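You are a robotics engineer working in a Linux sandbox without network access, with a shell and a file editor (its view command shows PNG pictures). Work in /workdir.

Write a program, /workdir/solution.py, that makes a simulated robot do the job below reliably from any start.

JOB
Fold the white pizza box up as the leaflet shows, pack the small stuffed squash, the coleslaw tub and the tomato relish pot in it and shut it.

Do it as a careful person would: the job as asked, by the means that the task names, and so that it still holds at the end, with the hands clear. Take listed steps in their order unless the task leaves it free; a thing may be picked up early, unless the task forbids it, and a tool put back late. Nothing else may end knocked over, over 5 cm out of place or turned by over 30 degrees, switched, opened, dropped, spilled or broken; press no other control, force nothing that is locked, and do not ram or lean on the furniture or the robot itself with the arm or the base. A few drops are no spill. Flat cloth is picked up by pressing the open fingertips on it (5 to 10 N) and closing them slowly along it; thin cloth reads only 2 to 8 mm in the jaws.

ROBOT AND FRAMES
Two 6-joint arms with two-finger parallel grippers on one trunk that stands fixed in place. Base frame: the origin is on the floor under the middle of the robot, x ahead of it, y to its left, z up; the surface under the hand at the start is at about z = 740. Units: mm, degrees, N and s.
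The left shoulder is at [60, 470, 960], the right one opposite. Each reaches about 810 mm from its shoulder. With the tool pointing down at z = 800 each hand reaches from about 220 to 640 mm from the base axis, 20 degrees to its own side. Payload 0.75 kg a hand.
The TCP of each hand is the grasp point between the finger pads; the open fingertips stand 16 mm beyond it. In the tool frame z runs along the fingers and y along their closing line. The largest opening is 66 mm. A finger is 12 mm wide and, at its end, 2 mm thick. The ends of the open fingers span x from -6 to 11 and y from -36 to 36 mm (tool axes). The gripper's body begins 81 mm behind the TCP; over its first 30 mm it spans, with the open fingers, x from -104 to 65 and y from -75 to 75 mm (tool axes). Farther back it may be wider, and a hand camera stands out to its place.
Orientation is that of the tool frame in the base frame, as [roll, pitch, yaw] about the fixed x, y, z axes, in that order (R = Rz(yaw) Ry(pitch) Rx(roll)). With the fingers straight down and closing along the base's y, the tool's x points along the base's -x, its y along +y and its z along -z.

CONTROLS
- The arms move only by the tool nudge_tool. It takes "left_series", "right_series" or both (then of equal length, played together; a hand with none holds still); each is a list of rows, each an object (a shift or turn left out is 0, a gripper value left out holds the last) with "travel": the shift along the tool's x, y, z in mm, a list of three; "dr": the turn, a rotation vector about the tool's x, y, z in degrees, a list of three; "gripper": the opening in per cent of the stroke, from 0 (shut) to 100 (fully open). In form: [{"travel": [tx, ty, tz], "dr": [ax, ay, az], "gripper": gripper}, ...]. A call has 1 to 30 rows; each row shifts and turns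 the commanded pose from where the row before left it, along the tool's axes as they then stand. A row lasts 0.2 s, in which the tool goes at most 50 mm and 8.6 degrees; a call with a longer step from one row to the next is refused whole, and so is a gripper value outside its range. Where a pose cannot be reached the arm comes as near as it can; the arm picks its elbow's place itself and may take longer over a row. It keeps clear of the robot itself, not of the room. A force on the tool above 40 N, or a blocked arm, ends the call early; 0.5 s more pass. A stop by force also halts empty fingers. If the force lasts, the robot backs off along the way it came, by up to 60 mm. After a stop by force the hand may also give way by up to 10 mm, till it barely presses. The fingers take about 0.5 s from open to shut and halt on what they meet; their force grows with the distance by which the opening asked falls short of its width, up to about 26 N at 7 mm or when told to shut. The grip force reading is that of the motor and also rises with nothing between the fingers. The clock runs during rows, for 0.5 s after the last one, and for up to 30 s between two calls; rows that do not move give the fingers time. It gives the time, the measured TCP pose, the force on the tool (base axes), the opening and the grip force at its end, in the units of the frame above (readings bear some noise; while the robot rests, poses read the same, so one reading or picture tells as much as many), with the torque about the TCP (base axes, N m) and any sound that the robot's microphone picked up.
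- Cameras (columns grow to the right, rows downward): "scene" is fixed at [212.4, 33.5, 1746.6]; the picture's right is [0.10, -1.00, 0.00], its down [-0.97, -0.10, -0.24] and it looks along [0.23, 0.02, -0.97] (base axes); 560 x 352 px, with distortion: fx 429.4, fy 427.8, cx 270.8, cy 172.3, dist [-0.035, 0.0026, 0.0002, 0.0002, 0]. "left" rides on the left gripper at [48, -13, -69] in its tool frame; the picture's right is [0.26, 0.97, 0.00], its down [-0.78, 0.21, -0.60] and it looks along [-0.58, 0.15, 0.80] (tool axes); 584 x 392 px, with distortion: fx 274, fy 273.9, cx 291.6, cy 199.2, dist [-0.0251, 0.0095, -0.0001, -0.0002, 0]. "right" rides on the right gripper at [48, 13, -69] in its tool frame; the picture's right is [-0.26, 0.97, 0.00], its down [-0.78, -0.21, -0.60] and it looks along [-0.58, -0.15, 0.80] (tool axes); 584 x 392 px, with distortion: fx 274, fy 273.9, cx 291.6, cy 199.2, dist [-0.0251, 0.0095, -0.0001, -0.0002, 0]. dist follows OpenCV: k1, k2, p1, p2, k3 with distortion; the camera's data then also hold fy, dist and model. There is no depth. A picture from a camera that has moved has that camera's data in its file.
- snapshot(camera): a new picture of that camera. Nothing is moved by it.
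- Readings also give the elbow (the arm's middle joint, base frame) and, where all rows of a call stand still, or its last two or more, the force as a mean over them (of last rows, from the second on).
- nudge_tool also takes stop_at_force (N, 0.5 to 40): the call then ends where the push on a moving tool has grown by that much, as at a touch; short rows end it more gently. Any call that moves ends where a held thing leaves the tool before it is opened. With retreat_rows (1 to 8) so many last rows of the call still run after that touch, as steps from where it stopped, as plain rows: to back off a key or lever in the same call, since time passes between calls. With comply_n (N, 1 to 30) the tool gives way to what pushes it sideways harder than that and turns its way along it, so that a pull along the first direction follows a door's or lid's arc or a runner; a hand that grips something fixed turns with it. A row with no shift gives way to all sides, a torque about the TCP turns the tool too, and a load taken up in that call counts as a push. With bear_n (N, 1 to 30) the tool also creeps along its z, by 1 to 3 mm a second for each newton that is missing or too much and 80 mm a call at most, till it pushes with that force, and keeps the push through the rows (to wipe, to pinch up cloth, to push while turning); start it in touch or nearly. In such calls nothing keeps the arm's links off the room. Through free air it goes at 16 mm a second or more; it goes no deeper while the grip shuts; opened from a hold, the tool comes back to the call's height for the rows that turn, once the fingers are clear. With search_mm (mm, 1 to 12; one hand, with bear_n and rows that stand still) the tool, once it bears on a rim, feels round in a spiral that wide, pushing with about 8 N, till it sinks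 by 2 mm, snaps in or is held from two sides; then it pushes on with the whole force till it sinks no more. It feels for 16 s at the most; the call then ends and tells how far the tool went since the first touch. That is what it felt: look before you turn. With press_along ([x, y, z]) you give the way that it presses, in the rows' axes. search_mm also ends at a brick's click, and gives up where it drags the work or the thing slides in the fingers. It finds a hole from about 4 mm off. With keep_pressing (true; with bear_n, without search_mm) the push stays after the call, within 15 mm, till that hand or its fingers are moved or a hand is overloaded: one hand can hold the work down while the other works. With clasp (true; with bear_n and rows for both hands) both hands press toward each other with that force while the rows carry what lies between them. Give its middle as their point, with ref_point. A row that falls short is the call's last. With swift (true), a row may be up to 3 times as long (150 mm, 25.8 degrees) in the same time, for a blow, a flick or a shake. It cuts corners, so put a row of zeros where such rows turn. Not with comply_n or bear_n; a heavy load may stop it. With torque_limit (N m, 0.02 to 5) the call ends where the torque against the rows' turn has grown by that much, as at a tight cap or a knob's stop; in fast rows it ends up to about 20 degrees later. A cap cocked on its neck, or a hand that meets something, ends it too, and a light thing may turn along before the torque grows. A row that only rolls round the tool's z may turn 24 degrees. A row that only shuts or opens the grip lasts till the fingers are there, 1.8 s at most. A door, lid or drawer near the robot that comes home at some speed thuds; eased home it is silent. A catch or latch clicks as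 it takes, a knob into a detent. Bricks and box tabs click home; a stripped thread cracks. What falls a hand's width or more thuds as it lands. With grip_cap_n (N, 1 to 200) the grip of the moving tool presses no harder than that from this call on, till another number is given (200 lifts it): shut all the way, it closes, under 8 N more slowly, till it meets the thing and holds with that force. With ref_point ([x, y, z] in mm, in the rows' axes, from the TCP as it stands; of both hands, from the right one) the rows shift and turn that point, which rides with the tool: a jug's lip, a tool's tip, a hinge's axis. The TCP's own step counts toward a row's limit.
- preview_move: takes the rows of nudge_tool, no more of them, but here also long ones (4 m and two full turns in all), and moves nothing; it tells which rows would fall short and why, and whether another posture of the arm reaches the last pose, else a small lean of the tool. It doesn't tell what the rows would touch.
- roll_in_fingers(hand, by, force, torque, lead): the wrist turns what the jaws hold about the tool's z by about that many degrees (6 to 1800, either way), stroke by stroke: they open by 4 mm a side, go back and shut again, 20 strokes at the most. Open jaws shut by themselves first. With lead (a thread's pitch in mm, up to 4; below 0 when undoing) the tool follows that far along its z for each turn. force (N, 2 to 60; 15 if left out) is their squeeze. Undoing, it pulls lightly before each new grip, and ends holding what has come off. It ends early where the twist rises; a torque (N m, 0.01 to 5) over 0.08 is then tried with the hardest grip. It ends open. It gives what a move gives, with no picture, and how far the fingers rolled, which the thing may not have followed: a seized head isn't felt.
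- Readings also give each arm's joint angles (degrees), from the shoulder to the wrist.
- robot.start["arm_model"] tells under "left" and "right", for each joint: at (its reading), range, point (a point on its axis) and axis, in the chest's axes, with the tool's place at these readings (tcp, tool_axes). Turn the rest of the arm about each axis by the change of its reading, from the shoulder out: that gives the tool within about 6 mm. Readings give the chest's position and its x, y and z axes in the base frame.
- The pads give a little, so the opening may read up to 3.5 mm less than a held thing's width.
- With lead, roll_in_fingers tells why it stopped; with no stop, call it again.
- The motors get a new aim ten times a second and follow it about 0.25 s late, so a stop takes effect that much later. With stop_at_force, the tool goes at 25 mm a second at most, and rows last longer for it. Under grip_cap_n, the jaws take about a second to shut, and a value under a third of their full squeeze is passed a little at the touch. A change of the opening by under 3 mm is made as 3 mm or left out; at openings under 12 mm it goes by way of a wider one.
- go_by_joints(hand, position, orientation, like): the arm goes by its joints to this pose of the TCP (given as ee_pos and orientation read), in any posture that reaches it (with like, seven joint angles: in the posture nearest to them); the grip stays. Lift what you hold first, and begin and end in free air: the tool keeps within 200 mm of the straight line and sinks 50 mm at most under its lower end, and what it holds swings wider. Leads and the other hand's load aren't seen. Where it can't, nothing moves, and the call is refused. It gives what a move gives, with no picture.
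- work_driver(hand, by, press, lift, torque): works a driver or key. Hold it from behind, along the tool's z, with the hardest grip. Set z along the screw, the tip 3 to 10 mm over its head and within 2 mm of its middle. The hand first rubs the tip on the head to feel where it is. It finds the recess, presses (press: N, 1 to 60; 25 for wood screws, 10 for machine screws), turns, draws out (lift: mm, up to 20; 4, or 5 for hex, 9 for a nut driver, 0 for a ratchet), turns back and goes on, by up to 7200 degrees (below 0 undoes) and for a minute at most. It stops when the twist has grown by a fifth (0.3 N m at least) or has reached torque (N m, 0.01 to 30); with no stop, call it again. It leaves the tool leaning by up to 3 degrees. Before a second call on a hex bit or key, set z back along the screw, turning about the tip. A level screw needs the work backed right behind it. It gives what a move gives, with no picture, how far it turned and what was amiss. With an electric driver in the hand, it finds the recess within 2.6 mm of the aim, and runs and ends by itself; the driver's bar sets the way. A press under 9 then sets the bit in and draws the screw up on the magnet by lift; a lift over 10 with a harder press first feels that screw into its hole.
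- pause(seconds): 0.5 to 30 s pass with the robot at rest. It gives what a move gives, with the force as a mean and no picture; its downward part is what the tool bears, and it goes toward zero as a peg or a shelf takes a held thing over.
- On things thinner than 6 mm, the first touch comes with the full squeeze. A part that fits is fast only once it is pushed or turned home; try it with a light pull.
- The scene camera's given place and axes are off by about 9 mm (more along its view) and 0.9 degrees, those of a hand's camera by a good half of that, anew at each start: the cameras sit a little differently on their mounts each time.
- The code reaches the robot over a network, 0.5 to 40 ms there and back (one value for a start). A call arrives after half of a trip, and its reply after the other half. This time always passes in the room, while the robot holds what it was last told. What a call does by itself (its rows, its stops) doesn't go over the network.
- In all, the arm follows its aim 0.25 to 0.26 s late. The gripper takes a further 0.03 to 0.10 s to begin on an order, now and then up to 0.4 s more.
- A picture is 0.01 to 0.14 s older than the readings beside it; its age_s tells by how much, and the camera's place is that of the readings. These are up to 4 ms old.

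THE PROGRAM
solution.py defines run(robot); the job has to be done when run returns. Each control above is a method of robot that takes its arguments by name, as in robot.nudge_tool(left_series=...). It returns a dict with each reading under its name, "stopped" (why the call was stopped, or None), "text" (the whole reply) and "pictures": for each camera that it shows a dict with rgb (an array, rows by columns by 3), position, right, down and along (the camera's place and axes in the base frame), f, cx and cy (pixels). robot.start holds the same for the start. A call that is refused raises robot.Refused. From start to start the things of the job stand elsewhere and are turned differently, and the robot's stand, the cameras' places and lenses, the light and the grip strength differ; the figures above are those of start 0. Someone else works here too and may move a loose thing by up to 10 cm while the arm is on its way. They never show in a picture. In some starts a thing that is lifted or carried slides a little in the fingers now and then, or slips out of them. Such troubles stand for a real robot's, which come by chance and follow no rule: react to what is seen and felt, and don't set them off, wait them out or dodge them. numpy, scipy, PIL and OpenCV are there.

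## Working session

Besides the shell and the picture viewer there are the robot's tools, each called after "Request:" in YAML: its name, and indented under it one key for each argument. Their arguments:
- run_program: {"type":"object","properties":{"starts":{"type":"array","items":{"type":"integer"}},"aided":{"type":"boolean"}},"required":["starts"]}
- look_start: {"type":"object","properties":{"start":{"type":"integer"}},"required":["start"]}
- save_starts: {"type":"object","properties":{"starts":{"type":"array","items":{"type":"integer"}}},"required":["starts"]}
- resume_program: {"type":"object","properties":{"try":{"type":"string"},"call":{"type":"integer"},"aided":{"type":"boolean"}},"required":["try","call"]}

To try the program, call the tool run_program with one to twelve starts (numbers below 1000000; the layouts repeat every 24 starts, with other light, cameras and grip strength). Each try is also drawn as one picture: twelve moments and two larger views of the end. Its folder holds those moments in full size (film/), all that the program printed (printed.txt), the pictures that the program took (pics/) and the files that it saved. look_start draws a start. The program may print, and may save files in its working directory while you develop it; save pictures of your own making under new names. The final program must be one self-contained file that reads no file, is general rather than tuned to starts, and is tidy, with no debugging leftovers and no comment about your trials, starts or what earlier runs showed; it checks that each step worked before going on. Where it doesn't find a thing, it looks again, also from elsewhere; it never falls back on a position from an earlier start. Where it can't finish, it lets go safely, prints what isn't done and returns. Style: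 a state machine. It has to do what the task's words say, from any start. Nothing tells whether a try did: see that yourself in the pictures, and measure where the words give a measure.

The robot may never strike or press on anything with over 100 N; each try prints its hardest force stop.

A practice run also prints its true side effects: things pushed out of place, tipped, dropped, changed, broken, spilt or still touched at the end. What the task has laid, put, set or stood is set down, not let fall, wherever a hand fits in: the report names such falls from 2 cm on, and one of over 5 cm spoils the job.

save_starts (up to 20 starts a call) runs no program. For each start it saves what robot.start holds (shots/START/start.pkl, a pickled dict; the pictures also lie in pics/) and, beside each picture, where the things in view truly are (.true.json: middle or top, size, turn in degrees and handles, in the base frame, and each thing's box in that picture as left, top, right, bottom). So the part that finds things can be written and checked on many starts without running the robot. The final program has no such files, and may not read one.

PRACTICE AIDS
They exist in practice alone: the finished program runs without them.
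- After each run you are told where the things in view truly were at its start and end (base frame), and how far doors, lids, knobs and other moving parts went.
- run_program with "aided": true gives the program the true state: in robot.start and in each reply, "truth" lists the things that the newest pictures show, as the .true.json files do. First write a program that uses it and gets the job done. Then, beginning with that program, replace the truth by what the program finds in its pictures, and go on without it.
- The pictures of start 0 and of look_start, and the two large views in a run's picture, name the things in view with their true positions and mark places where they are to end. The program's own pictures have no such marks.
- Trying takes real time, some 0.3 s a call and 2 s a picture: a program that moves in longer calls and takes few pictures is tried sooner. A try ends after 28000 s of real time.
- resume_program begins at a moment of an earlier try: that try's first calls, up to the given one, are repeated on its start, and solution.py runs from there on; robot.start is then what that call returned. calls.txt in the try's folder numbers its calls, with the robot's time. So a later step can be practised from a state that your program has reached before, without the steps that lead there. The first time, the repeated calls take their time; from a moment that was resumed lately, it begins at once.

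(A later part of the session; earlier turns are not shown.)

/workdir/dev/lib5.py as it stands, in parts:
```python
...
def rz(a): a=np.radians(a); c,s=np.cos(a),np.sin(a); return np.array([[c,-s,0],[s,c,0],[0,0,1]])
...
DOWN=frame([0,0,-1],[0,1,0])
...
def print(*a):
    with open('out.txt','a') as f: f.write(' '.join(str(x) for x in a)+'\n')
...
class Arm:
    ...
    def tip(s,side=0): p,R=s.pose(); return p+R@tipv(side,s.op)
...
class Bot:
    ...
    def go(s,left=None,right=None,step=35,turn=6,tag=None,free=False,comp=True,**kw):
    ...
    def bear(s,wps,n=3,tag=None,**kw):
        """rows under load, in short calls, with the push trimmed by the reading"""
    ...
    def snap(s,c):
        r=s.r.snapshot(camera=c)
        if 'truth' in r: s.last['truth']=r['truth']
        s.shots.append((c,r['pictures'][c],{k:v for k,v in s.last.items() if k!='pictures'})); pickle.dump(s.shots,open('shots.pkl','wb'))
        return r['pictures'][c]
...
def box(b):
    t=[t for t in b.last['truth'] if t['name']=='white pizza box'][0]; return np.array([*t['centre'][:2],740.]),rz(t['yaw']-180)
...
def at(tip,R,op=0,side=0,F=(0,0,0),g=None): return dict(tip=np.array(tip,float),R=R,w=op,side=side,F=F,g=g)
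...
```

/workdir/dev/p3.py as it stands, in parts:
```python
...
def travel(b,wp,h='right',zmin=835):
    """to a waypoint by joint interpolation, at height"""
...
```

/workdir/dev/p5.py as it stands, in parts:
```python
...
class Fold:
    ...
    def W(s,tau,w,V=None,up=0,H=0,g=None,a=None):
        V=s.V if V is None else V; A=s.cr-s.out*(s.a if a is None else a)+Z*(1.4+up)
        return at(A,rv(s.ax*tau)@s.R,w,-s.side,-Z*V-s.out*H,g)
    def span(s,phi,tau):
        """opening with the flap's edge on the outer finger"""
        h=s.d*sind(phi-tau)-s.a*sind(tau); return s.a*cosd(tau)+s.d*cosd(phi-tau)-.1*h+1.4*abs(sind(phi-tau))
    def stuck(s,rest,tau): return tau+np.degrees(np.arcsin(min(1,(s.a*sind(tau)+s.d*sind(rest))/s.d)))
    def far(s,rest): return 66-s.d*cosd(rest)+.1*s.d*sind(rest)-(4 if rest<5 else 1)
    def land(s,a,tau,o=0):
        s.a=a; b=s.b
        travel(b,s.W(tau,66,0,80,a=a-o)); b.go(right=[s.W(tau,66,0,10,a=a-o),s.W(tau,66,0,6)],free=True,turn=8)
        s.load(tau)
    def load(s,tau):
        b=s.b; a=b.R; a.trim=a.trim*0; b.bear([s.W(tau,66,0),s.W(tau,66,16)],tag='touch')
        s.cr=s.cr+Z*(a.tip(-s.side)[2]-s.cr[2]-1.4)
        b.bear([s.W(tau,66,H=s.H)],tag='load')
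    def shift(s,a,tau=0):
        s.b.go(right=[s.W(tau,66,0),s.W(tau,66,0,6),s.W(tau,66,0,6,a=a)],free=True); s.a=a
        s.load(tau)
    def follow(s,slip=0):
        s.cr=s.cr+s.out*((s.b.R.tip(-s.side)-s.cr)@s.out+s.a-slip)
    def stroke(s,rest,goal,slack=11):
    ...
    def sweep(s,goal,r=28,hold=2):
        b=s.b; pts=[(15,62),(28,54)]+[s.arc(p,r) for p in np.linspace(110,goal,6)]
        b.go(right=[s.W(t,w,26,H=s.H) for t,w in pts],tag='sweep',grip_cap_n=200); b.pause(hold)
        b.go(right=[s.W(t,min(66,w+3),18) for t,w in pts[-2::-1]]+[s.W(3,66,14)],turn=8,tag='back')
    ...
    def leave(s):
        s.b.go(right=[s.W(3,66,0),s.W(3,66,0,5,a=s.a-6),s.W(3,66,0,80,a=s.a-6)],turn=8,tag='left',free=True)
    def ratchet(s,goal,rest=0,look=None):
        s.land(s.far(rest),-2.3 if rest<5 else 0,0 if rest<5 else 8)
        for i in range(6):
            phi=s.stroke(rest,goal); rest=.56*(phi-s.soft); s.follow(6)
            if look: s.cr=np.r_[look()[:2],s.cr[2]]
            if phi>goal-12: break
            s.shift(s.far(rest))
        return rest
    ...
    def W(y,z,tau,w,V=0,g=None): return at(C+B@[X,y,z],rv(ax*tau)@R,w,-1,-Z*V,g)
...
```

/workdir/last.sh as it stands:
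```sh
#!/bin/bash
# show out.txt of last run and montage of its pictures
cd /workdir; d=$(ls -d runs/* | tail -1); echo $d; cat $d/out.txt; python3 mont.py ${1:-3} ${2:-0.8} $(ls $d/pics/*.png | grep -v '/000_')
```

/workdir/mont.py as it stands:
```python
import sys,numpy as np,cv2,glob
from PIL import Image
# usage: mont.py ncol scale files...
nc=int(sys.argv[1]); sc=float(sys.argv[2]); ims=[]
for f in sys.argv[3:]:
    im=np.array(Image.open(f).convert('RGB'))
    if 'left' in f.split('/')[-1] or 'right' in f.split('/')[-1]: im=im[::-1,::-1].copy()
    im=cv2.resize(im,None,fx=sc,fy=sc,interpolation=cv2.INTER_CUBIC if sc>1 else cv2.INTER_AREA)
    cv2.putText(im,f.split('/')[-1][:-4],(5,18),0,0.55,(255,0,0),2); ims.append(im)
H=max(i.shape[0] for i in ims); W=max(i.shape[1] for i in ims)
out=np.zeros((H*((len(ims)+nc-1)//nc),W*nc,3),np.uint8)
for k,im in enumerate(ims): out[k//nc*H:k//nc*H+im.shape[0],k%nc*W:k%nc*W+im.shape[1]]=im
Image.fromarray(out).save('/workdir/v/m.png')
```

View /workdir/v/m.png

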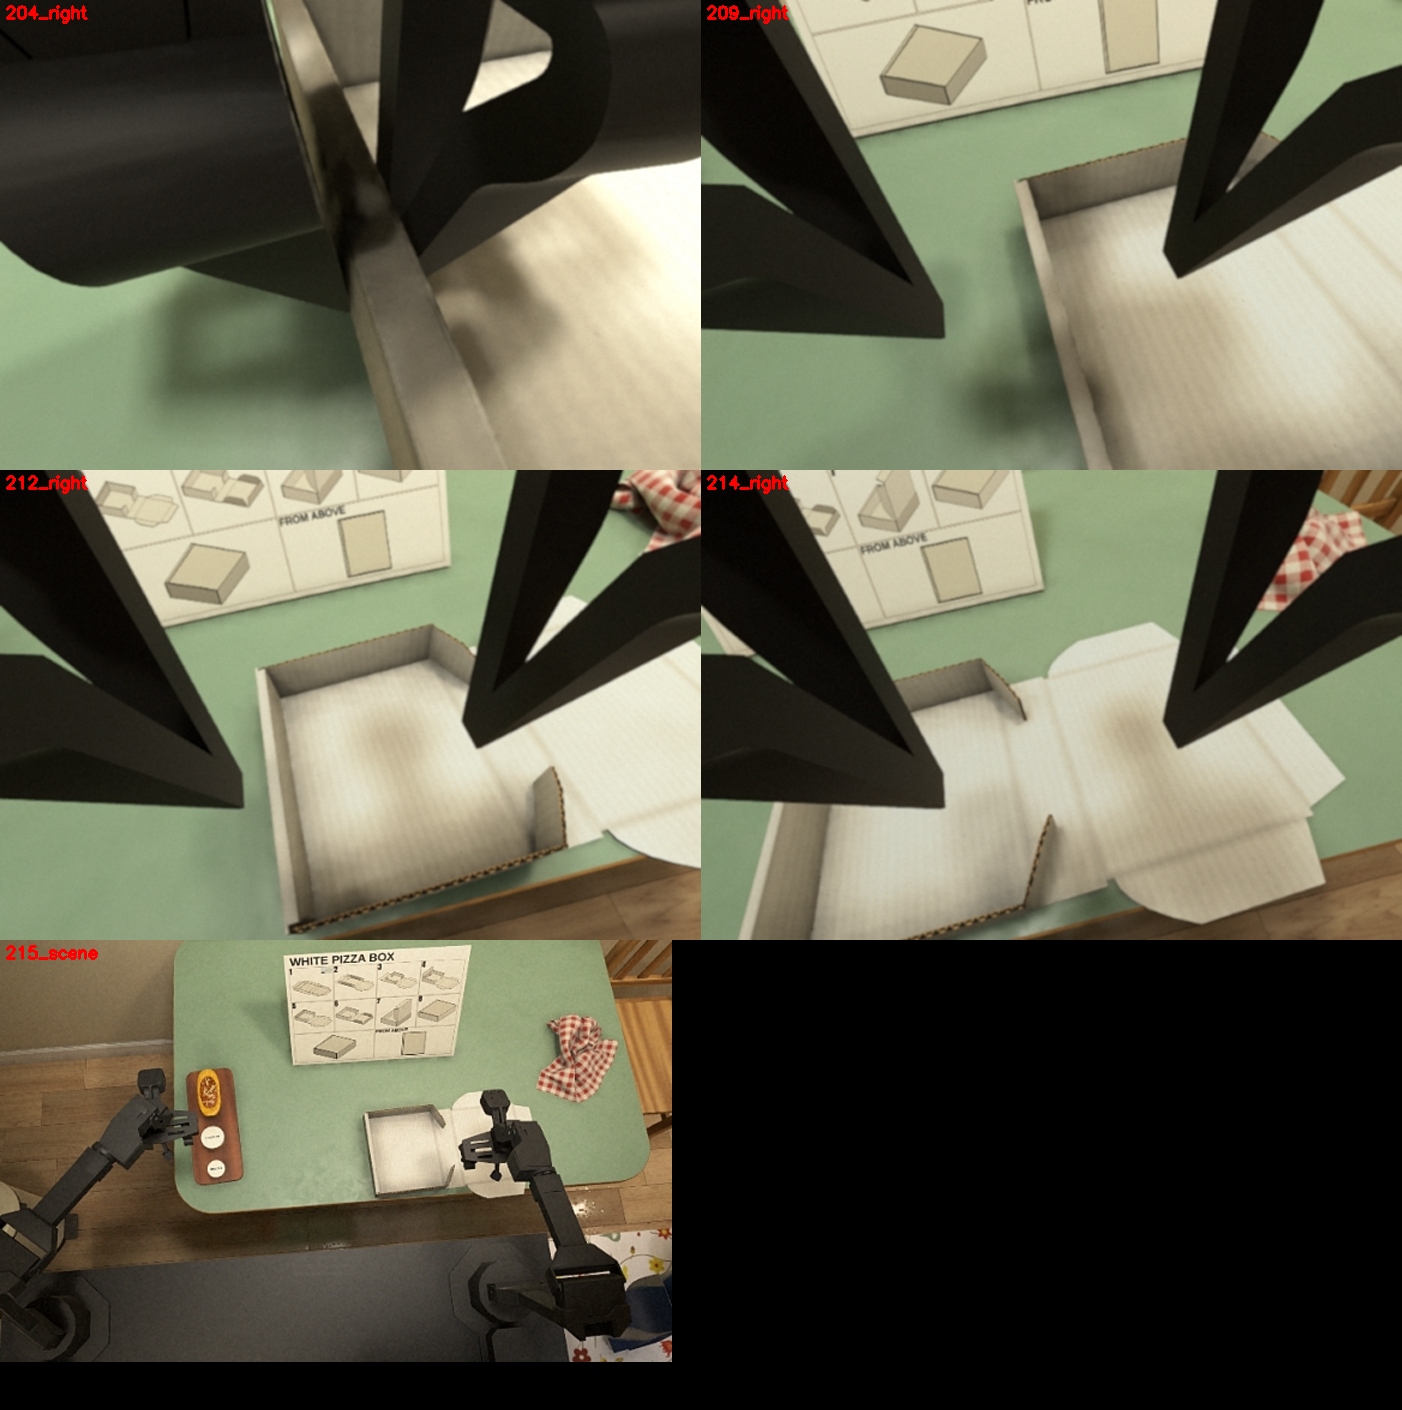

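```bash
cd /workdir
cat > dev/tab.py <<'E'
import json,glob,numpy as np
for s in range(24):
    T={}
    for f in glob.glob(f'shots/{s}/pics/*.true.json'):
        d=json.load(open(f)); d=d if isinstance(d,list) else d.get('things',d.get('truth'))
        for t in d: T[t['name']]=t
    b=T['white pizza box']; C=np.array(b['centre'][:2]); y=(b['yaw']%360-180); a=np.radians(y); B=np.array([[np.cos(a),-np.sin(a)],[np.sin(a),np.cos(a)]])
    def P(t): return np.array(t.get('centre',t.get('top'))[:2])
    o=f"{s:2d} C({C[0]:.0f},{C[1]:.0f}) {y:4.0f} "
    for n,t in T.items():
        if n.startswith('white'): continue
        p=P(t); q=B.T@(p-C); k=n.split()[-1][:4]
        if k in('boar','leaf'): o+=f"{k}({p[0]:.0f},{p[1]:.0f})B({q[0]:.0f},{q[1]:.0f}){(t['yaw']-y+90)%180-90:.0f} "
        elif k in('squa','tub','pot'): o+=f"{k}[L{np.linalg.norm(p-[60,470]):.0f} R{np.linalg.norm(p-[60,-470]):.0f}] "
        else: o+=f"{k}B({q[0]:.0f},{q[1]:.0f}) "
    print(o)
E
python3 dev/tab.py; python3 mont.py 4 0.62 $(for i in 0 1 2 3 4 5 6 7 8 9 10 11 13 14 15 16 17 18 19 20 21 22 23 12; do ls shots/$i/pics/*scene.png; done)
```

```text
 0 C(437,-16)   -5 squa[L550 R954] tub[L449 R868] pot[L391 R819] 
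 1 C(479,-153)   11 squa[L697 R936] tub[L604 R839] pot[L549 R779] 
 2 C(384,-87)   -4 squa[L537 R852] tub[L434 R789] pot[L373 R755] boar(467,231)B(61,323)-85 
 3 C(396,-74)  -11 squa[L538 R843] tub[L430 R791] pot[L364 R765] boar(465,230)B(10,312)-84 
 4 C(427,-85)  -17 squa[L488 R839] tub[L414 R751] pot[L378 R700] 
 5 C(357,-168)    2 squa[L532 R706] tub[L431 R673] pot[L372 R663] boar(384,131)B(37,298)74 
 6 C(410,-210)    3 squa[L543 R729] tub[L464 R660] pot[L423 R623] boar(406,120)B(13,330)-89 
 7 C(320,-24)   -1 squa[L405 R826] tub[L514 R882] pot[L587 R924] boar(490,274)B(165,301)89 
 8 C(327,-151)   30 squa[L510 R719] tub[L419 R671] pot[L370 R650] boar(371,143)B(185,233)55 
 9 C(440,-197)  -14 squa[L579 R678] tub[L494 R619] pot[L448 R591] boar(400,71)B(-104,250)-80 
10 C(411,-145)   -5 squa[L533 R751] tub[L444 R688] pot[L396 R657] boar(410,148)B(-27,292)-84 
11 C(427,-154)   -4 squa[L694 R865] tub[L595 R781] pot[L535 R731] 
12 C(422,-164)    0 squa[L621 R819] tub[L526 R741] pot[L471 R696] boar(518,147)B(96,311)-86 
13 C(411,-48)   23 squa[L505 R828] tub[L409 R764] pot[L355 R729] boar(430,224)B(124,243)71 
14 C(392,-203)  -11 squa[L472 R649] tub[L565 R700] pot[L630 R741] boar(434,96)B(-16,302)-86 
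15 C(427,-47)   20 squa[L543 R871] tub[L425 R838] pot[L351 R825] boar(483,266)B(160,275)55 
16 C(346,-91)    7 squa[L494 R751] tub[L402 R700] pot[L352 R677] boar(378,173)B(64,258)81 
17 C(366,-7)   13 squa[L292 R770] tub[L384 R819] pot[L451 R857] boar(348,275)B(46,279)80 
18 C(511,-321)    9 squa[L652 R784] tub[L623 R667] pot[L616 R592] 
19 C(415,-232)   -6 squa[L619 R724] tub[L525 R659] pot[L472 R625] boar(461,81)B(13,316)-88 
20 C(437,-44)  -11 squa[L569 R878] tub[L465 R809] pot[L402 R771] boar(505,235)B(14,287)-77 
21 C(404,-35)    6 squa[L460 R817] tub[L562 R892] pot[L631 R945] boar(535,250)B(160,270)-90 
22 C(311,-292)   -2 squa[L559 R682] tub[L528 R580] pot[L521 R519] boar(394,50)B(71,345)-63 leaf(615,-341)B(306,-38)-85 
23 C(456,-147)    8 squa[L541 R832] tub[L451 R754] pot[L402 R711] boar(462,201)B(54,344)-89 
```

View /workdir/v/m.png

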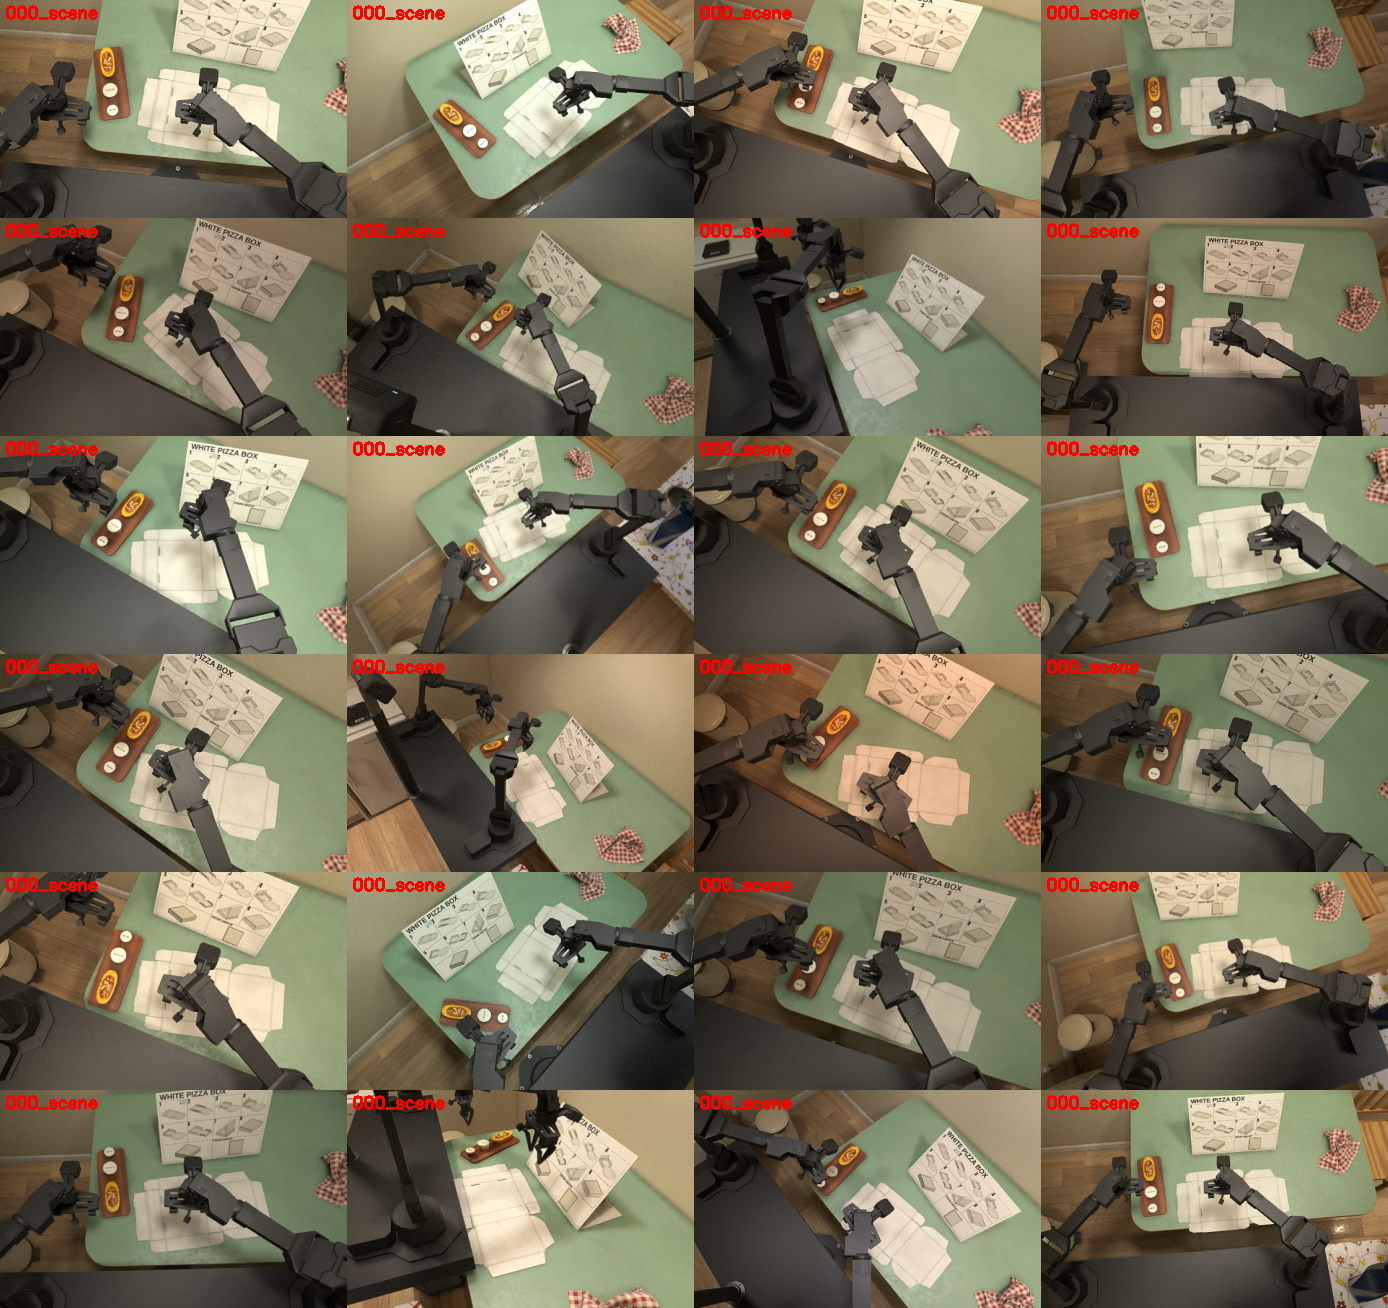

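```bash
cd /workdir
tail -1 runs/054_start12/calls.txt; cat > dev/e37.py <<'E'
def main(b):
    b.snap('scene')
    for sx in (-1,1):
        C,B=box(b); L=Fold(b,C+B@[97.3*sx,-232,1.4],B@[sx,0,0],40.2,H=1)
        L.land(L.far(0),-2.3); L.stroke(0,90); L.follow(5); L.shift(L.far(24)); L.stroke(24,92); L.leave(); b.snap('right')
    C,B=box(b); L=Fold(b,C+B@[0,-298.7,1.4],B@[0,-1,0],40.5,H=1)
    L.ratchet(135); L.shift(46); L.sweep(175,24,8); L.leave(); b.snap('right')
E
cat dev/lib5.py dev/p3.py dev/p5.py dev/e37.py > solution.py
```

```text
170 336.8 s snapshot
```

Request:
resume_program:
  try: "runs/054_start12"
  call: 170
  aided: true

```text
start 12: the program ran to its end; ended at 439 s after 65 calls; force stops 0; side effects: none; picture: runs/055_start12/film.png
truly, at the start (base frame, mm): white pizza box middle [422.0, -164.0, 741.0], turned -180.0 degrees; small stuffed squash middle [593.0, 152.0, 768.0], turned -86.0 degrees; white pizza box inside top [422.0, -165.0, 743.0], turned -180.0 degrees; coleslaw tub middle [473.0, 145.0, 769.0], turned -86.0 degrees; tomato relish pot middle [396.0, 140.0, 765.0], turned -86.0 degrees; cherry cheese board middle [518.0, 147.0, 745.0], turned -86.0 degrees; white pizza box right side middle [296.0, -164.0, 741.0], turned to -0.0 degrees (shut 90.0, open 0.0); white pizza box back wall middle [422.0, -275.0, 741.0], turned to -0.0 degrees (shut 90.0, open 0.0); white pizza box front wall middle [422.0, -53.0, 741.0], turned to -0.0 degrees (shut 90.0, open 0.0); white pizza box right back ear middle [296.0, -275.0, 741.0], turned to 0.0 degrees (shut 90.0, open 0.0); white pizza box right front ear middle [296.0, -52.0, 741.0], turned to -0.0 degrees (shut 90.0, open 0.0); white pizza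 box wall top middle [421.0, -25.0, 741.0], turned to -0.0 degrees (shut 90.0, open 0.0); white pizza box left side middle [548.0, -163.0, 741.0], turned to 0.0 degrees (shut 90.0, open 0.0); white pizza box inner wall middle [421.0, 3.0, 741.0], turned to -0.0 degrees (shut 90.0, open 0.0); white pizza box left back ear middle [548.0, -274.0, 741.0], turned to 0.0 degrees (shut 90.0, open 0.0); white pizza box left front ear middle [548.0, -51.0, 741.0], turned to -0.0 degrees (shut 90.0, open 0.0)
truly, at the end (base frame, mm): white pizza box middle [409.0, -323.0, 742.0], turned -178.0 degrees; small stuffed squash middle [593.0, 152.0, 768.0], turned -86.0 degrees; white pizza box inside top [409.0, -325.0, 743.0], turned -178.0 degrees; coleslaw tub middle [473.0, 145.0, 769.0], turned -86.0 degrees; tomato relish pot middle [396.0, 140.0, 765.0], turned -86.0 degrees; white pizza box lid flap middle [422.0, -641.0, 742.0], turned to 0.2 degrees (shut 90.0, open 0.0); white pizza box lid middle [418.0, -540.0, 741.0], turned to 0.0 degrees (shut 90.0, open 0.0); white pizza box right lid wing middle [310.0, -548.0, 757.0], turned to 54.8 degrees (shut 90.0, open 0.0); white pizza box left lid wing middle [534.0, -538.0, 742.0], turned to 2.5 degrees (shut 90.0, open 0.0); white pizza box back wall middle [413.0, -434.0, 742.0], turned to -0.0 degrees (shut 90.0, open 0.0); white pizza box left back ear middle [490.0, -415.0, 766.0], turned to 63.6 degrees (shut 90.0, open 0.0); white pizza box right back ear middle [335.0, -423.0, 766.0], turned to 61.0 degrees (shut 90.0, open 0.0); cherry cheese board middle [518.0, 147.0, 745.0], turned -86.0 degrees; white pizza box left side middle [510.0, -319.0, 766.0], turned to 89.8 degrees (shut 90.0, open 0.0); white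 pizza box right side middle [307.0, -327.0, 766.0], turned to 88.8 degrees (shut 90.0, open 0.0); checked napkin middle [653.0, -805.0, 760.0], its own corners [[745.0, -762.0, 741.0], [706.0, -854.0, 741.0], [667.0, -921.0, 756.0], [554.0, -683.0, 741.0]], 30% lying open
truly, parts that move: white pizza box right side turns from 90 (shut) to 0 (open) degrees: -0 at the start, -0 to 88.8 on the way, 88.8 at the end; white pizza box back wall turns from 90 (shut) to 0 (open) degrees: -0 at the start, -0.1 to 1.6 on the way, -0 at the end; white pizza box front wall turns from 90 (shut) to 0 (open) degrees: -0 at the start, -0 to 90 on the way, 89.5 at the end; white pizza box right back ear turns from 90 (shut) to 0 (open) degrees: 0 at the start, 0 to 61.1 on the way, 61 at the end; white pizza box right front ear turns from 90 (shut) to 0 (open) degrees: -0 at the start, -0 to -0 on the way, -0 at the end; white pizza box wall top turns from 90 (shut) to 0 (open) degrees: -0 at the start, -0 to 80.9 on the way, 80.9 at the end; white pizza box left side turns from 90 (shut) to 0 (open) degrees: 0 at the start, 0 to 89.9 on the way, 89.8 at the end; white pizza box inner wall turns from 90 (shut) to 0 (open) degrees: -0 at the start, -0 to 106.3 on the way, 98.1 at the end
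```

```bash
cd /workdir; ./last.sh 2 1.0 | cut -c1-230
```

```text
runs/055_start12
touch r e [-1.1 0.2 -0.6] tips [344.7 -554.4 742.4] [278.9 -557.9 739.5] F [-0.5 -0.9 20.9] op 65.9 0.1 rbe=61 lbe=64 rs=89 ls=90 iw=98 box 409,-319,742 3 0
load r e [-1.0 0.2 -0.5] tips [344.8 -554.4 742.2] [279.1 -557.9 739.0] F [-1.3 -2.5 27.3] op 65.9 0.0 box 409,-319,742 3 0
grip r e [-1.3 0.1 -0.1] tips [344.7 -554.5 742.3] [282.4 -557.7 739.8] F [-4.3 -0.3 23.0] op 62.4 8.6 box 409,-319,742 3 0
stroke r e [-1.2 -1.8 0.6] tips [345.4 -556.5 742.8] [286.2 -559.6 756.5] F [-6.3 1.1 29.0] op 60.8 8.3 rlw=25 box 409,-319,742 3 0
stroke r e [-0.3 -2.6 1.0] tips [345.8 -557.4 743.5] [296.0 -560.0 770.1] F [-1.4 0.2 29.9] op 56.6 7.5 rlw=48 box 409,-319,742 3 0
stroke r e [-0.4 -2.9 1.4] tips [344.4 -557.8 744.6] [309.2 -559.8 778.7] F [-1.7 -0.9 27.6] op 49.1 5.4 rlw=70 box 409,-319,742 3 0
back 66 r e [-4.6 -0.4 0.2] tips [340.3 -554.9 742.3] [275.7 -558.8 742.9] F [-1.9 -0.9 14.0] op 64.7 0.1 rlw=32 box 409,-319,742 3 0
touch r e [1.9 1.2 -0.1] tips [355.3 -552.8 742.5] [289.5 -556.9 742.1] F [2.8 -0.4 18.0] op 65.9 0.3 box 409,-318,742 3 0
load r e [1.8 1.2 -0.4] tips [355.2 -552.8 742.4] [289.5 -556.9 741.8] F [2.1 -1.8 22.0] op 65.9 0.3 box 409,-318,742 3 0
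grip r e [2.0 1.3 -0.3] tips [354.7 -552.7 742.6] [290.9 -556.6 741.8] F [4.0 -1.0 18.0] op 64.0 8.2 box 409,-318,742 3 0
stroke r e [4.7 -0.2 -0.6] tips [355.0 -554.6 743.1] [305.7 -557.5 756.2] F [0.0 0.0 21.1] op 51.1 5.5 rlw=70 box 409,-318,742 3 0
stroke r e [5.2 -1.3 -1.2] tips [355.6 -555.8 743.7] [318.1 -557.9 765.3] F [0.2 0.0 25.4] op 43.3 0.2 rlw=94 box 409,-318,742 3 0
stroke r e [5.8 -1.5 -2.0] tips [356.5 -556.1 743.8] [330.0 -557.5 771.2] F [1.3 0.4 26.9] op 38.2 0.1 rlw=110 box 409,-318,742 3 0
back 119 r e [1.1 0.9 0.0] tips [354.4 -552.9 742.5] [288.6 -557.3 742.5] F [2.8 -0.8 9.0] op 65.9 0.0 rlw=55 box 409,-318,742 3 0
left r e [0.3 -1.7 0.6] tips [347.7 -556.2 823.2] [282.0 -560.0 826.3] F [-0.8 0.3 -1.9] op 65.9 0.1 wt=81 box 409,-319,742 3 0
touch r e [0.1 -0.2 0.4] tips [562.3 -543.5 740.7] [496.9 -547.0 743.1] F [4.1 0.2 21.7] op 65.5 0.0 box 409,-319,742 3 0
load r e [-0.1 -0.3 -0.0] tips [561.9 -543.6 740.6] [496.9 -547.1 743.0] F [8.0 -2.1 28.5] op 65.1 0.0 box 409,-319,742 3 0
grip r e [-0.3 -0.3 0.2] tips [557.5 -543.8 741.0] [496.9 -547.1 743.2] F [3.0 -0.3 19.6] op 60.8 8.6 box 409,-319,742 3 0
stroke r e [-5.0 1.0 -1.3] tips [544.9 -542.8 754.0] [495.5 -545.5 743.1] F [1.4 0.5 16.4] op 50.7 0.0 llw=2 box 408,-318,742 3 0
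stroke r e [-5.8 2.9 -2.9] tips [535.5 -541.1 764.3] [494.8 -543.6 742.9] F [0.7 0.1 15.4] op 46.0 0.1 box 408,-318,742 3 0
stroke r e [-3.9 4.3 -2.8] tips [526.9 -540.4 773.1] [494.8 -542.1 743.0] F [-0.5 1.8 23.8] op 44.1 0.0 box 408,-318,742 3 0
back 66 r e [-2.6 -1.7 1.8] tips [560.3 -545.5 746.4] [494.9 -547.8 743.4] F [-3.7 -0.3 19.3] op 65.5 0.0 box 407,-318,742 3 0
touch r e [-3.8 -1.4 0.4] tips [543.8 -545.5 743.8] [478.4 -548.8 743.2] F [-2.2 0.4 21.0] op 65.5 0.1 box 407,-317,742 2 0
load r e [-3.8 -1.4 0.2] tips [543.6 -545.5 743.7] [478.6 -548.8 743.2] F [1.3 -0.2 26.1] op 65.1 0.0 box 407,-317,742 2 0
grip r e [-7.3 -1.7 -0.6] tips [535.1 -546.0 742.4] [479.0 -548.9 742.8] F [-3.2 0.6 33.4] op 56.2 4.7 llw=0 box 407,-317,742 2 0
stroke r e [-7.8 0.3 -1.7] tips [525.2 -544.2 755.9] [478.2 -546.8 742.9] F [-3.0 0.3 20.9] op 48.8 0.1 llw=2 box 407,-317,742 2 0
stroke r e [-3.0 2.8 -1.7] tips [519.6 -542.1 767.5] [482.9 -544.0 743.2] F [-7.2 -0.7 15.7] op 44.1 0.0 box 411,-317,742 3 0
stroke r e [-1.1 5.0 -4.3] tips [509.2 -540.5 771.2] [484.9 -542.0 742.3] F [-7.4 -0.1 22.3] op 37.8 0.0 box 413,-317,742 3 0
back 119 r e [-3.0 -0.4 1.9] tips [544.8 -545.1 746.8] [480.5 -547.1 743.5] F [3.7 -0.3 15.4] op 64.4 0.0 box 408,-314,742 2 0
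left r e [-4.1 0.7 3.8] tips [549.5 -543.1 830.8] [483.9 -546.4 826.6] F [0.3 -0.6 -2.8] op 65.9 0.0 box 407,-314,742 3 0
touch r e [2.6 -1.3 0.0] tips [424.4 -592.3 742.8] [427.7 -657.7 740.1] F [4.5 -3.4 21.0] op 65.5 0.1 box 407,-314,742 3 0
load r e [2.5 -1.3 -0.1] tips [424.4 -592.3 742.6] [427.5 -657.7 740.1] F [3.0 -4.8 26.4] op 65.5 0.1 box 407,-314,742 3 0
grip r e [2.7 -0.2 -0.1] tips [424.6 -592.1 742.6] [427.4 -651.7 740.1] F [0.9 -0.7 25.8] op 59.7 9.2 box 407,-314,742 3 0
stroke r e [3.9 3.2 0.8] tips [426.3 -591.9 744.0] [427.8 -641.4 756.5] F [3.2 1.3 15.2] op 51.1 0.1 box 408,-315,742 3 0
stroke r e [5.7 5.0 -0.1] tips [428.2 -591.5 744.8] [429.6 -630.4 767.8] F [-6.8 6.1 24.6] op 45.2 0.1 box 408,-315,742 3 0
stroke r e [6.6 5.7 0.4] tips [429.5 -589.0 745.2] [429.8 -619.4 777.7] F [-2.5 1.7 18.4] op 44.5 0.1 box 408,-315,742 3 0
back 66 r e [4.3 -1.5 0.8] tips [425.8 -593.2 743.1] [429.5 -657.7 744.0] F [0.1 -3.2 22.3] op 64.7 0.1 box 408,-315,742 3 0
touch r e [-0.8 2.0 0.0] tips [420.0 -574.5 742.9] [423.4 -640.3 742.7] F [-2.9 1.2 21.3] op 65.9 0.1 box 408,-315,742 3 0
load r e [-0.8 1.9 -0.2] tips [420.0 -574.6 742.8] [423.4 -640.4 742.6] F [1.9 -1.3 26.5] op 65.9 0.0 box 408,-315,742 3 0
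grip r e [-0.8 1.7 -0.2] tips [420.0 -574.8 742.8] [423.3 -640.2 742.6] F [-0.6 -1.8 26.5] op 65.5 8.8 box 408,-315,742 3 0
stroke r e [0.6 6.1 0.4] tips [421.9 -575.3 744.3] [423.7 -619.4 757.4] F [1.2 2.2 13.8] op 46.0 0.0 box 408,-316,742 3 0
stroke r e [2.7 5.0 -0.0] tips [424.1 -576.3 745.0] [424.9 -601.2 761.8] F [-4.6 5.1 23.4] op 30.0 0.0 box 408,-319,742 3 0
stroke r e [3.9 4.5 -1.9] tips [425.5 -576.4 745.2] [425.6 -582.9 753.0] F [-1.8 -0.3 11.9] op 10.1 0.1 box 408,-320,742 3 0
close r e [3.7 2.4 0.9] tips [425.3 -576.2 745.1] [425.4 -588.9 760.4] F [0.2 0.0 17.8] op 19.9 0.0 box 408,-320,742 3 0
back 140 r e [0.0 -1.8 1.3] tips [420.8 -579.6 743.1] [424.3 -643.9 745.3] F [1.3 -4.1 23.4] op 64.4 0.0 box 408,-320,742 3 0
touch r e [-1.8 0.8 0.0] tips [417.9 -559.3 743.0] [421.4 -625.1 742.9] F [-1.7 0.0 23.5] op 65.9 0.2 box 408,-317,741 3 0
load r e [-1.8 0.8 -0.2] tips [418.0 -559.3 742.8] [421.5 -625.1 742.8] F [0.7 -2.5 28.9] op 65.9 0.0 box 408,-317,741 3 0
sweep r e [1.2 -6.0 1.4] tips [421.2 -565.6 744.1] [422.2 -589.5 747.9] F [2.0 -2.7 10.2] op 24.2 0.0 box 409,-323,741 2 0
pause box 409,-324,741 2 0
back r e [0.5 -6.0 1.1] tips [420.6 -566.8 743.6] [423.8 -631.6 748.0] F [-2.5 -0.8 9.4] op 65.1 0.1 box 409,-324,742 2 0
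left r e [-2.9 -0.9 1.9] tips [417.6 -567.4 824.5] [420.5 -632.7 828.7] F [-0.8 0.2 -1.7] op 65.5 0.0 box 409,-323,742 2 0
```

```bash
cd /workdir
cat > dev/p6.py <<'E'
class Fold2(Fold):
    def first(s,cap=12):
        b=s.b; a=b.R; s.a=s.far(0); a.trim=a.trim*0
        travel(b,s.W(-7,66,0,80)); b.go(right=[s.W(-7,66,0,16),s.W(-7,66,0,11)],free=True,turn=8)
        b.bear([s.W(-7,66,0,5),s.W(-7,66,20,5)]); zo=a.tip(s.side)[2]
        b.bear([s.W(1,66,20)]); zi=a.tip(-s.side)[2]
        s.cr=np.r_[s.cr[:2],zi-1.4]; t0=-np.degrees((zi-zo)/66); print('rock',zo,zi,t0)
        b.bear([s.W(t0,66,H=s.H)],tag='load'); s.t0=t0; s.cap=cap
    def stroke(s,rest,goal,slack=11,top=None):
        b=s.b; top=top or (s.top if rest>5 else s.top-3); t0=0 if rest>5 else s.t0; ts=np.linspace(t0,top,10); slides=s.stuck(rest,top)>top+42
        path=[(t,s.span(min(goal,s.stuck(rest,t),t+max(45,rest+(goal-top-rest)*t/top)),t)) for t in ts]
        b.bear([s.W(*path[0],H=s.H,g=path[0][1]-slack)]*3,grip_cap_n=s.cap,tag='grip')
        b.bear([s.W(t,w-2,H=s.H,g=w-slack) for t,w in path[1:]],tag='stroke')
        phi=s.stuck(rest,top)
        if slides and goal>100:
            w=s.span(goal,top); b.go(right=[s.W(top,x,H=s.H) for x in np.linspace(b.R.op,w,5)[1:]]+[s.W(top,w,H=s.H)],tag='close',grip_cap_n=14)
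        w=b.R.op
        b.go(right=[s.W(top,w,22,g=w+4)]+[s.W(t,66-max(0,62-w)*max(0,t/top)**(1.4 if rest>5 else 4),20) for t in np.linspace(top,0,7)[1:-1]]+[s.W(0,66,18)],turn=8,tag='back %.0f'%phi)
E
cat > dev/e38.py <<'E'
def main(b):
    b.snap('scene')
    C,B=box(b); L=Fold2(b,C+B@[97.3,-232,1.4],B@[1,0,0],40.2,H=2)
    L.first(); L.stroke(0,90); L.follow(5); L.shift(L.far(30)); L.stroke(30,95,top=33); L.leave(); b.snap('right')
    C,B=box(b); L=Fold2(b,C+B@[0,-298.7,1.4],B@[0,-1,0],40.5,H=2)
    L.first(); L.stroke(0,90); L.follow(5); L.shift(L.far(30)); L.stroke(30,135); L.follow(3); L.shift(46); L.sweep(175,24,8); L.leave(); b.snap('right')
E
tail -1 runs/055_start12/calls.txt; grep -n snapshot runs/055_start12/calls.txt | tail -5; cat dev/lib5.py dev/p3.py dev/p5.py dev/p6.py dev/e38.py > solution.py
```

```text
235 439.1 s snapshot
170:170 336.8 s snapshot
171:171 336.9 s snapshot
190:190 364.2 s snapshot
209:209 391.5 s snapshot
235:235 439.1 s snapshot
```

Request:
resume_program:
  try: "runs/055_start12"
  call: 190
  aided: true

```text
start 12: the program ran to its end; ended at 376 s after 10 calls; force stops 0; side effects: supper box lid is still touched; picture: runs/056_start12/film.png
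truly, at the start (base frame, mm): white pizza box middle [422.0, -164.0, 741.0], turned -180.0 degrees; small stuffed squash middle [593.0, 152.0, 768.0], turned -86.0 degrees; white pizza box inside top [422.0, -165.0, 743.0], turned -180.0 degrees; coleslaw tub middle [473.0, 145.0, 769.0], turned -86.0 degrees; tomato relish pot middle [396.0, 140.0, 765.0], turned -86.0 degrees; cherry cheese board middle [518.0, 147.0, 745.0], turned -86.0 degrees; white pizza box right side middle [296.0, -164.0, 741.0], turned to -0.0 degrees (shut 90.0, open 0.0); white pizza box back wall middle [422.0, -275.0, 741.0], turned to -0.0 degrees (shut 90.0, open 0.0); white pizza box front wall middle [422.0, -53.0, 741.0], turned to -0.0 degrees (shut 90.0, open 0.0); white pizza box right back ear middle [296.0, -275.0, 741.0], turned to 0.0 degrees (shut 90.0, open 0.0); white pizza box right front ear middle [296.0, -52.0, 741.0], turned to -0.0 degrees (shut 90.0, open 0.0); white pizza box wall top middle [421.0, -25.0, 741.0], turned to -0.0 degrees (shut 90.0, open 0.0); white pizza box left side middle [548.0, -163.0, 741.0], turned to 0.0 degrees (shut 90.0, open 0.0); white pizza box inner wall middle [421.0, 3.0, 741.0], turned to -0.0 degrees (shut 90.0, open 0.0); white pizza box left back ear middle [548.0, -274.0, 741.0], turned to 0.0 degrees (shut 90.0, open 0.0); white pizza box left front ear middle [548.0, -51.0, 741.0], turned to -0.0 degrees (shut 90.0, open 0.0)
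truly, at the end (base frame, mm): white pizza box middle [404.0, -318.0, 742.0], turned -178.0 degrees; small stuffed squash middle [593.0, 152.0, 768.0], turned -86.0 degrees; white pizza box inside top [405.0, -319.0, 743.0], turned -178.0 degrees; coleslaw tub middle [473.0, 145.0, 769.0], turned -86.0 degrees; tomato relish pot middle [396.0, 140.0, 765.0], turned -86.0 degrees; white pizza box left lid wing middle [528.0, -534.0, 747.0], turned to 17.4 degrees (shut 90.0, open 0.0); white pizza box lid middle [412.0, -535.0, 741.0], turned to 0.3 degrees (shut 90.0, open 0.0); white pizza box lid flap middle [416.0, -636.0, 742.0], turned to 0.3 degrees (shut 90.0, open 0.0); white pizza box left back ear middle [485.0, -410.0, 766.0], turned to 63.6 degrees (shut 90.0, open 0.0); white pizza box back wall middle [409.0, -429.0, 742.0], turned to -0.4 degrees (shut 90.0, open 0.0); white pizza box right lid wing middle [305.0, -542.0, 757.0], turned to 54.9 degrees (shut 90.0, open 0.0); white pizza box right back ear middle [330.0, -417.0, 767.0], turned to 61.0 degrees (shut 90.0, open 0.0); white pizza box left side middle [506.0, -314.0, 766.0], turned to 89.9 degrees (shut 90.0, open 0.0); cherry cheese board middle [518.0, 147.0, 745.0], turned -86.0 degrees; checked napkin middle [653.0, -805.0, 760.0], its own corners [[745.0, -762.0, 741.0], [706.0, -854.0, 741.0], [667.0, -921.0, 756.0], [554.0, -683.0, 741.0]], 30% lying open; white pizza box right side middle [302.0, -321.0, 766.0], turned to 88.7 degrees (shut 90.0, open 0.0)
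truly, parts that move: white pizza box right side turns from 90 (shut) to 0 (open) degrees: -0 at the start, -0 to 88.7 on the way, 88.7 at the end; white pizza box back wall turns from 90 (shut) to 0 (open) degrees: -0 at the start, -0.4 to -0 on the way, -0.4 at the end; white pizza box front wall turns from 90 (shut) to 0 (open) degrees: -0 at the start, -0 to 89.5 on the way, 89.5 at the end; white pizza box right back ear turns from 90 (shut) to 0 (open) degrees: 0 at the start, 0 to 61.1 on the way, 61 at the end; white pizza box right front ear turns from 90 (shut) to 0 (open) degrees: -0 at the start, -0 to -0 on the way, -0 at the end; white pizza box wall top turns from 90 (shut) to 0 (open) degrees: -0 at the start, -0 to 80.9 on the way, 80.9 at the end; white pizza box left side turns from 90 (shut) to 0 (open) degrees: 0 at the start, 0 to 89.9 on the way, 89.9 at the end; white pizza box inner wall turns from 90 (shut) to 0 (open) degrees: -0 at the start, -0 to 98.2 on the way, 98.1 at the end
```

```bash
cd /workdir; ./last.sh 2 1.0 | cut -c1-200
```

```text
runs/056_start12
rock 739.7935606023759 743.403709103118 -3.13403443193943
load r e [-2.2 -1.8 0.1] tips [559.5 -545.3 740.1] [495.2 -548.4 743.3] F [4.6 0.5 22.2] op 64.4 0.0 lbe=64 rlw=55 rbe=61 ls=90 rs=89 box 409,-318,742 3 0
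grip r e [-1.2 -1.8 -0.2] tips [557.2 -545.5 739.9] [495.4 -548.4 743.2] F [7.8 -1.1 27.7] op 62.0 11.1 box 409,-318,742 3 0
stroke r e [-3.4 -0.0 -0.1] tips [551.3 -543.8 756.1] [492.7 -546.8 743.3] F [7.4 0.5 15.2] op 60.1 11.2 llw=24 box 406,-318,742 3 0
stroke r e [-6.6 1.0 -2.4] tips [535.7 -543.4 765.1] [493.5 -545.7 743.3] F [5.8 -1.3 11.8] op 47.6 0.1 llw=17 box 404,-318,742 2 0
STOP None ["right hand out of reach, approached as far as the arm can: row 1 (row 1: the arm can't take that pose from this posture; short by 8.0 mm and 2.0 degrees)"]
```

```bash
cd /workdir
cat >> dev/p6.py <<'E'
def bear(s,wps,n=3,tag=None,**kw):
    a=s.R
    for i in range(0,len(wps),n):
        w=wps[i:i+n]; V=-w[-1]['F'][2]
        k=dict(bear_n=V-4,press_along=(w[len(w)//2]['R'].T@-Z).tolist()) if V>=18 and a.push[2]<-12 else {}
        s.go(right=w,tag=tag,**k,**kw)
        if s.last['stopped']: return False
    return True
Bot.bear=bear
def slide(b,to,yaw=0):
    C,B=box(b); T=np.array([*to,740.]); Q=rz(yaw)
    def W(C,B,z,w,g=None): return at(C+B@[0,83,z],B@DOWN,w,0,g=g)
    travel(b,W(C,B,90,40)); b.go(right=[W(C,B,28,40)],free=True); b.go(right=[W(C,B,28,9,0)]*3,grip_cap_n=200)
    b.go(right=[W(T,Q,29,9,0)],step=25,tag='slid'); b.go(right=[W(T,Q,29,40)]*2+[W(T,Q,90,66)],free=True)
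E
cat > dev/e38.py <<'E'
def main(b):
    b.snap('scene'); slide(b,(415,-60)); b.snap('scene')
    C,B=box(b); L=Fold2(b,C+B@[97.3,-232,1.4],B@[1,0,0],40.2,H=2)
    L.first(); L.stroke(0,90); L.follow(5); L.shift(L.far(30)); L.stroke(30,95,top=33); L.leave(); b.snap('right')
    C,B=box(b); L=Fold2(b,C+B@[0,-298.7,1.4],B@[0,-1,0],40.5,H=2)
    L.first(); L.stroke(0,90); L.follow(5); L.shift(L.far(30)); L.stroke(30,135); L.follow(3); L.shift(46); L.sweep(175,24,8); L.leave(); b.snap('right')
E
cat dev/lib5.py dev/p3.py dev/p5.py dev/p6.py dev/e38.py > solution.py
```

```text
(no output)
```

Request:
resume_program:
  try: "runs/055_start12"
  call: 190
  aided: true

```text
start 12: the program ran to its end; ended at 371 s after 4 calls; force stops 0; side effects: supper box front is still touched; supper box inner is still touched; picture: runs/057_start12/film.png
truly, at the start (base frame, mm): white pizza box middle [422.0, -164.0, 741.0], turned -180.0 degrees; small stuffed squash middle [593.0, 152.0, 768.0], turned -86.0 degrees; white pizza box inside top [422.0, -165.0, 743.0], turned -180.0 degrees; coleslaw tub middle [473.0, 145.0, 769.0], turned -86.0 degrees; tomato relish pot middle [396.0, 140.0, 765.0], turned -86.0 degrees; cherry cheese board middle [518.0, 147.0, 745.0], turned -86.0 degrees; white pizza box right side middle [296.0, -164.0, 741.0], turned to -0.0 degrees (shut 90.0, open 0.0); white pizza box back wall middle [422.0, -275.0, 741.0], turned to -0.0 degrees (shut 90.0, open 0.0); white pizza box front wall middle [422.0, -53.0, 741.0], turned to -0.0 degrees (shut 90.0, open 0.0); white pizza box right back ear middle [296.0, -275.0, 741.0], turned to 0.0 degrees (shut 90.0, open 0.0); white pizza box right front ear middle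 [296.0, -52.0, 741.0], turned to -0.0 degrees (shut 90.0, open 0.0); white pizza box wall top middle [421.0, -25.0, 741.0], turned to -0.0 degrees (shut 90.0, open 0.0); white pizza box left side middle [548.0, -163.0, 741.0], turned to 0.0 degrees (shut 90.0, open 0.0); white pizza box inner wall middle [421.0, 3.0, 741.0], turned to -0.0 degrees (shut 90.0, open 0.0); white pizza box left back ear middle [548.0, -274.0, 741.0], turned to 0.0 degrees (shut 90.0, open 0.0); white pizza box left front ear middle [548.0, -51.0, 741.0], turned to -0.0 degrees (shut 90.0, open 0.0)
truly, at the end (base frame, mm): white pizza box middle [409.0, -324.0, 742.0], turned -177.0 degrees; small stuffed squash middle [593.0, 152.0, 768.0], turned -86.0 degrees; white pizza box inside top [409.0, -325.0, 743.0], turned -177.0 degrees; coleslaw tub middle [473.0, 145.0, 769.0], turned -86.0 degrees; tomato relish pot middle [396.0, 140.0, 765.0], turned -86.0 degrees; white pizza box wall top middle [405.0, -240.0, 791.0], turned to 81.4 degrees (shut 90.0, open 0.0); white pizza box inner wall middle [405.0, -243.0, 767.0], turned to 99.1 degrees (shut 90.0, open 0.0); white pizza box front wall middle [405.0, -237.0, 766.0], turned to 89.6 degrees (shut 90.0, open 0.0); white pizza box left side middle [510.0, -319.0, 767.0], turned to 89.9 degrees (shut 90.0, open 0.0); white pizza box right side middle [307.0, -328.0, 767.0], turned to 88.7 degrees (shut 90.0, open 0.0); white pizza box left back ear middle [490.0, -415.0, 767.0], turned to 63.6 degrees (shut 90.0, open 0.0); white pizza box back wall middle [414.0, -435.0, 742.0], turned to -0.3 degrees (shut 90.0, open 0.0); cherry cheese board middle [518.0, 147.0, 745.0], turned -86.0 degrees; white pizza box lid middle [419.0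, -541.0, 742.0], turned to -0.1 degrees (shut 90.0, open 0.0); white pizza box left lid wing middle [535.0, -538.0, 742.0], turned to 0.2 degrees (shut 90.0, open 0.0); white pizza box right lid wing middle [311.0, -549.0, 757.0], turned to 55.0 degrees (shut 90.0, open 0.0)
truly, parts that move: white pizza box right side turns from 90 (shut) to 0 (open) degrees: -0 at the start, -0 to 88.7 on the way, 88.7 at the end; white pizza box back wall turns from 90 (shut) to 0 (open) degrees: -0 at the start, -0.3 to -0 on the way, -0.3 at the end; white pizza box front wall turns from 90 (shut) to 0 (open) degrees: -0 at the start, -0 to 89.6 on the way, 89.6 at the end; white pizza box right back ear turns from 90 (shut) to 0 (open) degrees: 0 at the start, 0 to 61.1 on the way, 61 at the end; white pizza box right front ear turns from 90 (shut) to 0 (open) degrees: -0 at the start, -0 to -0 on the way, -0 at the end; white pizza box wall top turns from 90 (shut) to 0 (open) degrees: -0 at the start, -0 to 81.4 on the way, 81.4 at the end; white pizza box left side turns from 90 (shut) to 0 (open) degrees: 0 at the start, 0 to 89.9 on the way, 89.9 at the end; white pizza box inner wall turns from 90 (shut) to 0 (open) degrees: -0 at the start, -0 to 99.1 on the way, 99.1 at the end
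```

```bash
cd /workdir; ./last.sh 2 1.0 | cut -c1-260
```

```text
runs/057_start12
LIMIT right [54.2 76.4 11.3 -1.0 92.9 51.8] [419.6 23.0 783.6]
```

```bash
cd /workdir; sed -i 's/slide(b,(415,-60))/slide(b,(400,-100))/' dev/e38.py; cat dev/lib5.py dev/p3.py dev/p5.py dev/p6.py dev/e38.py > solution.py
```

```text
(no output)
```

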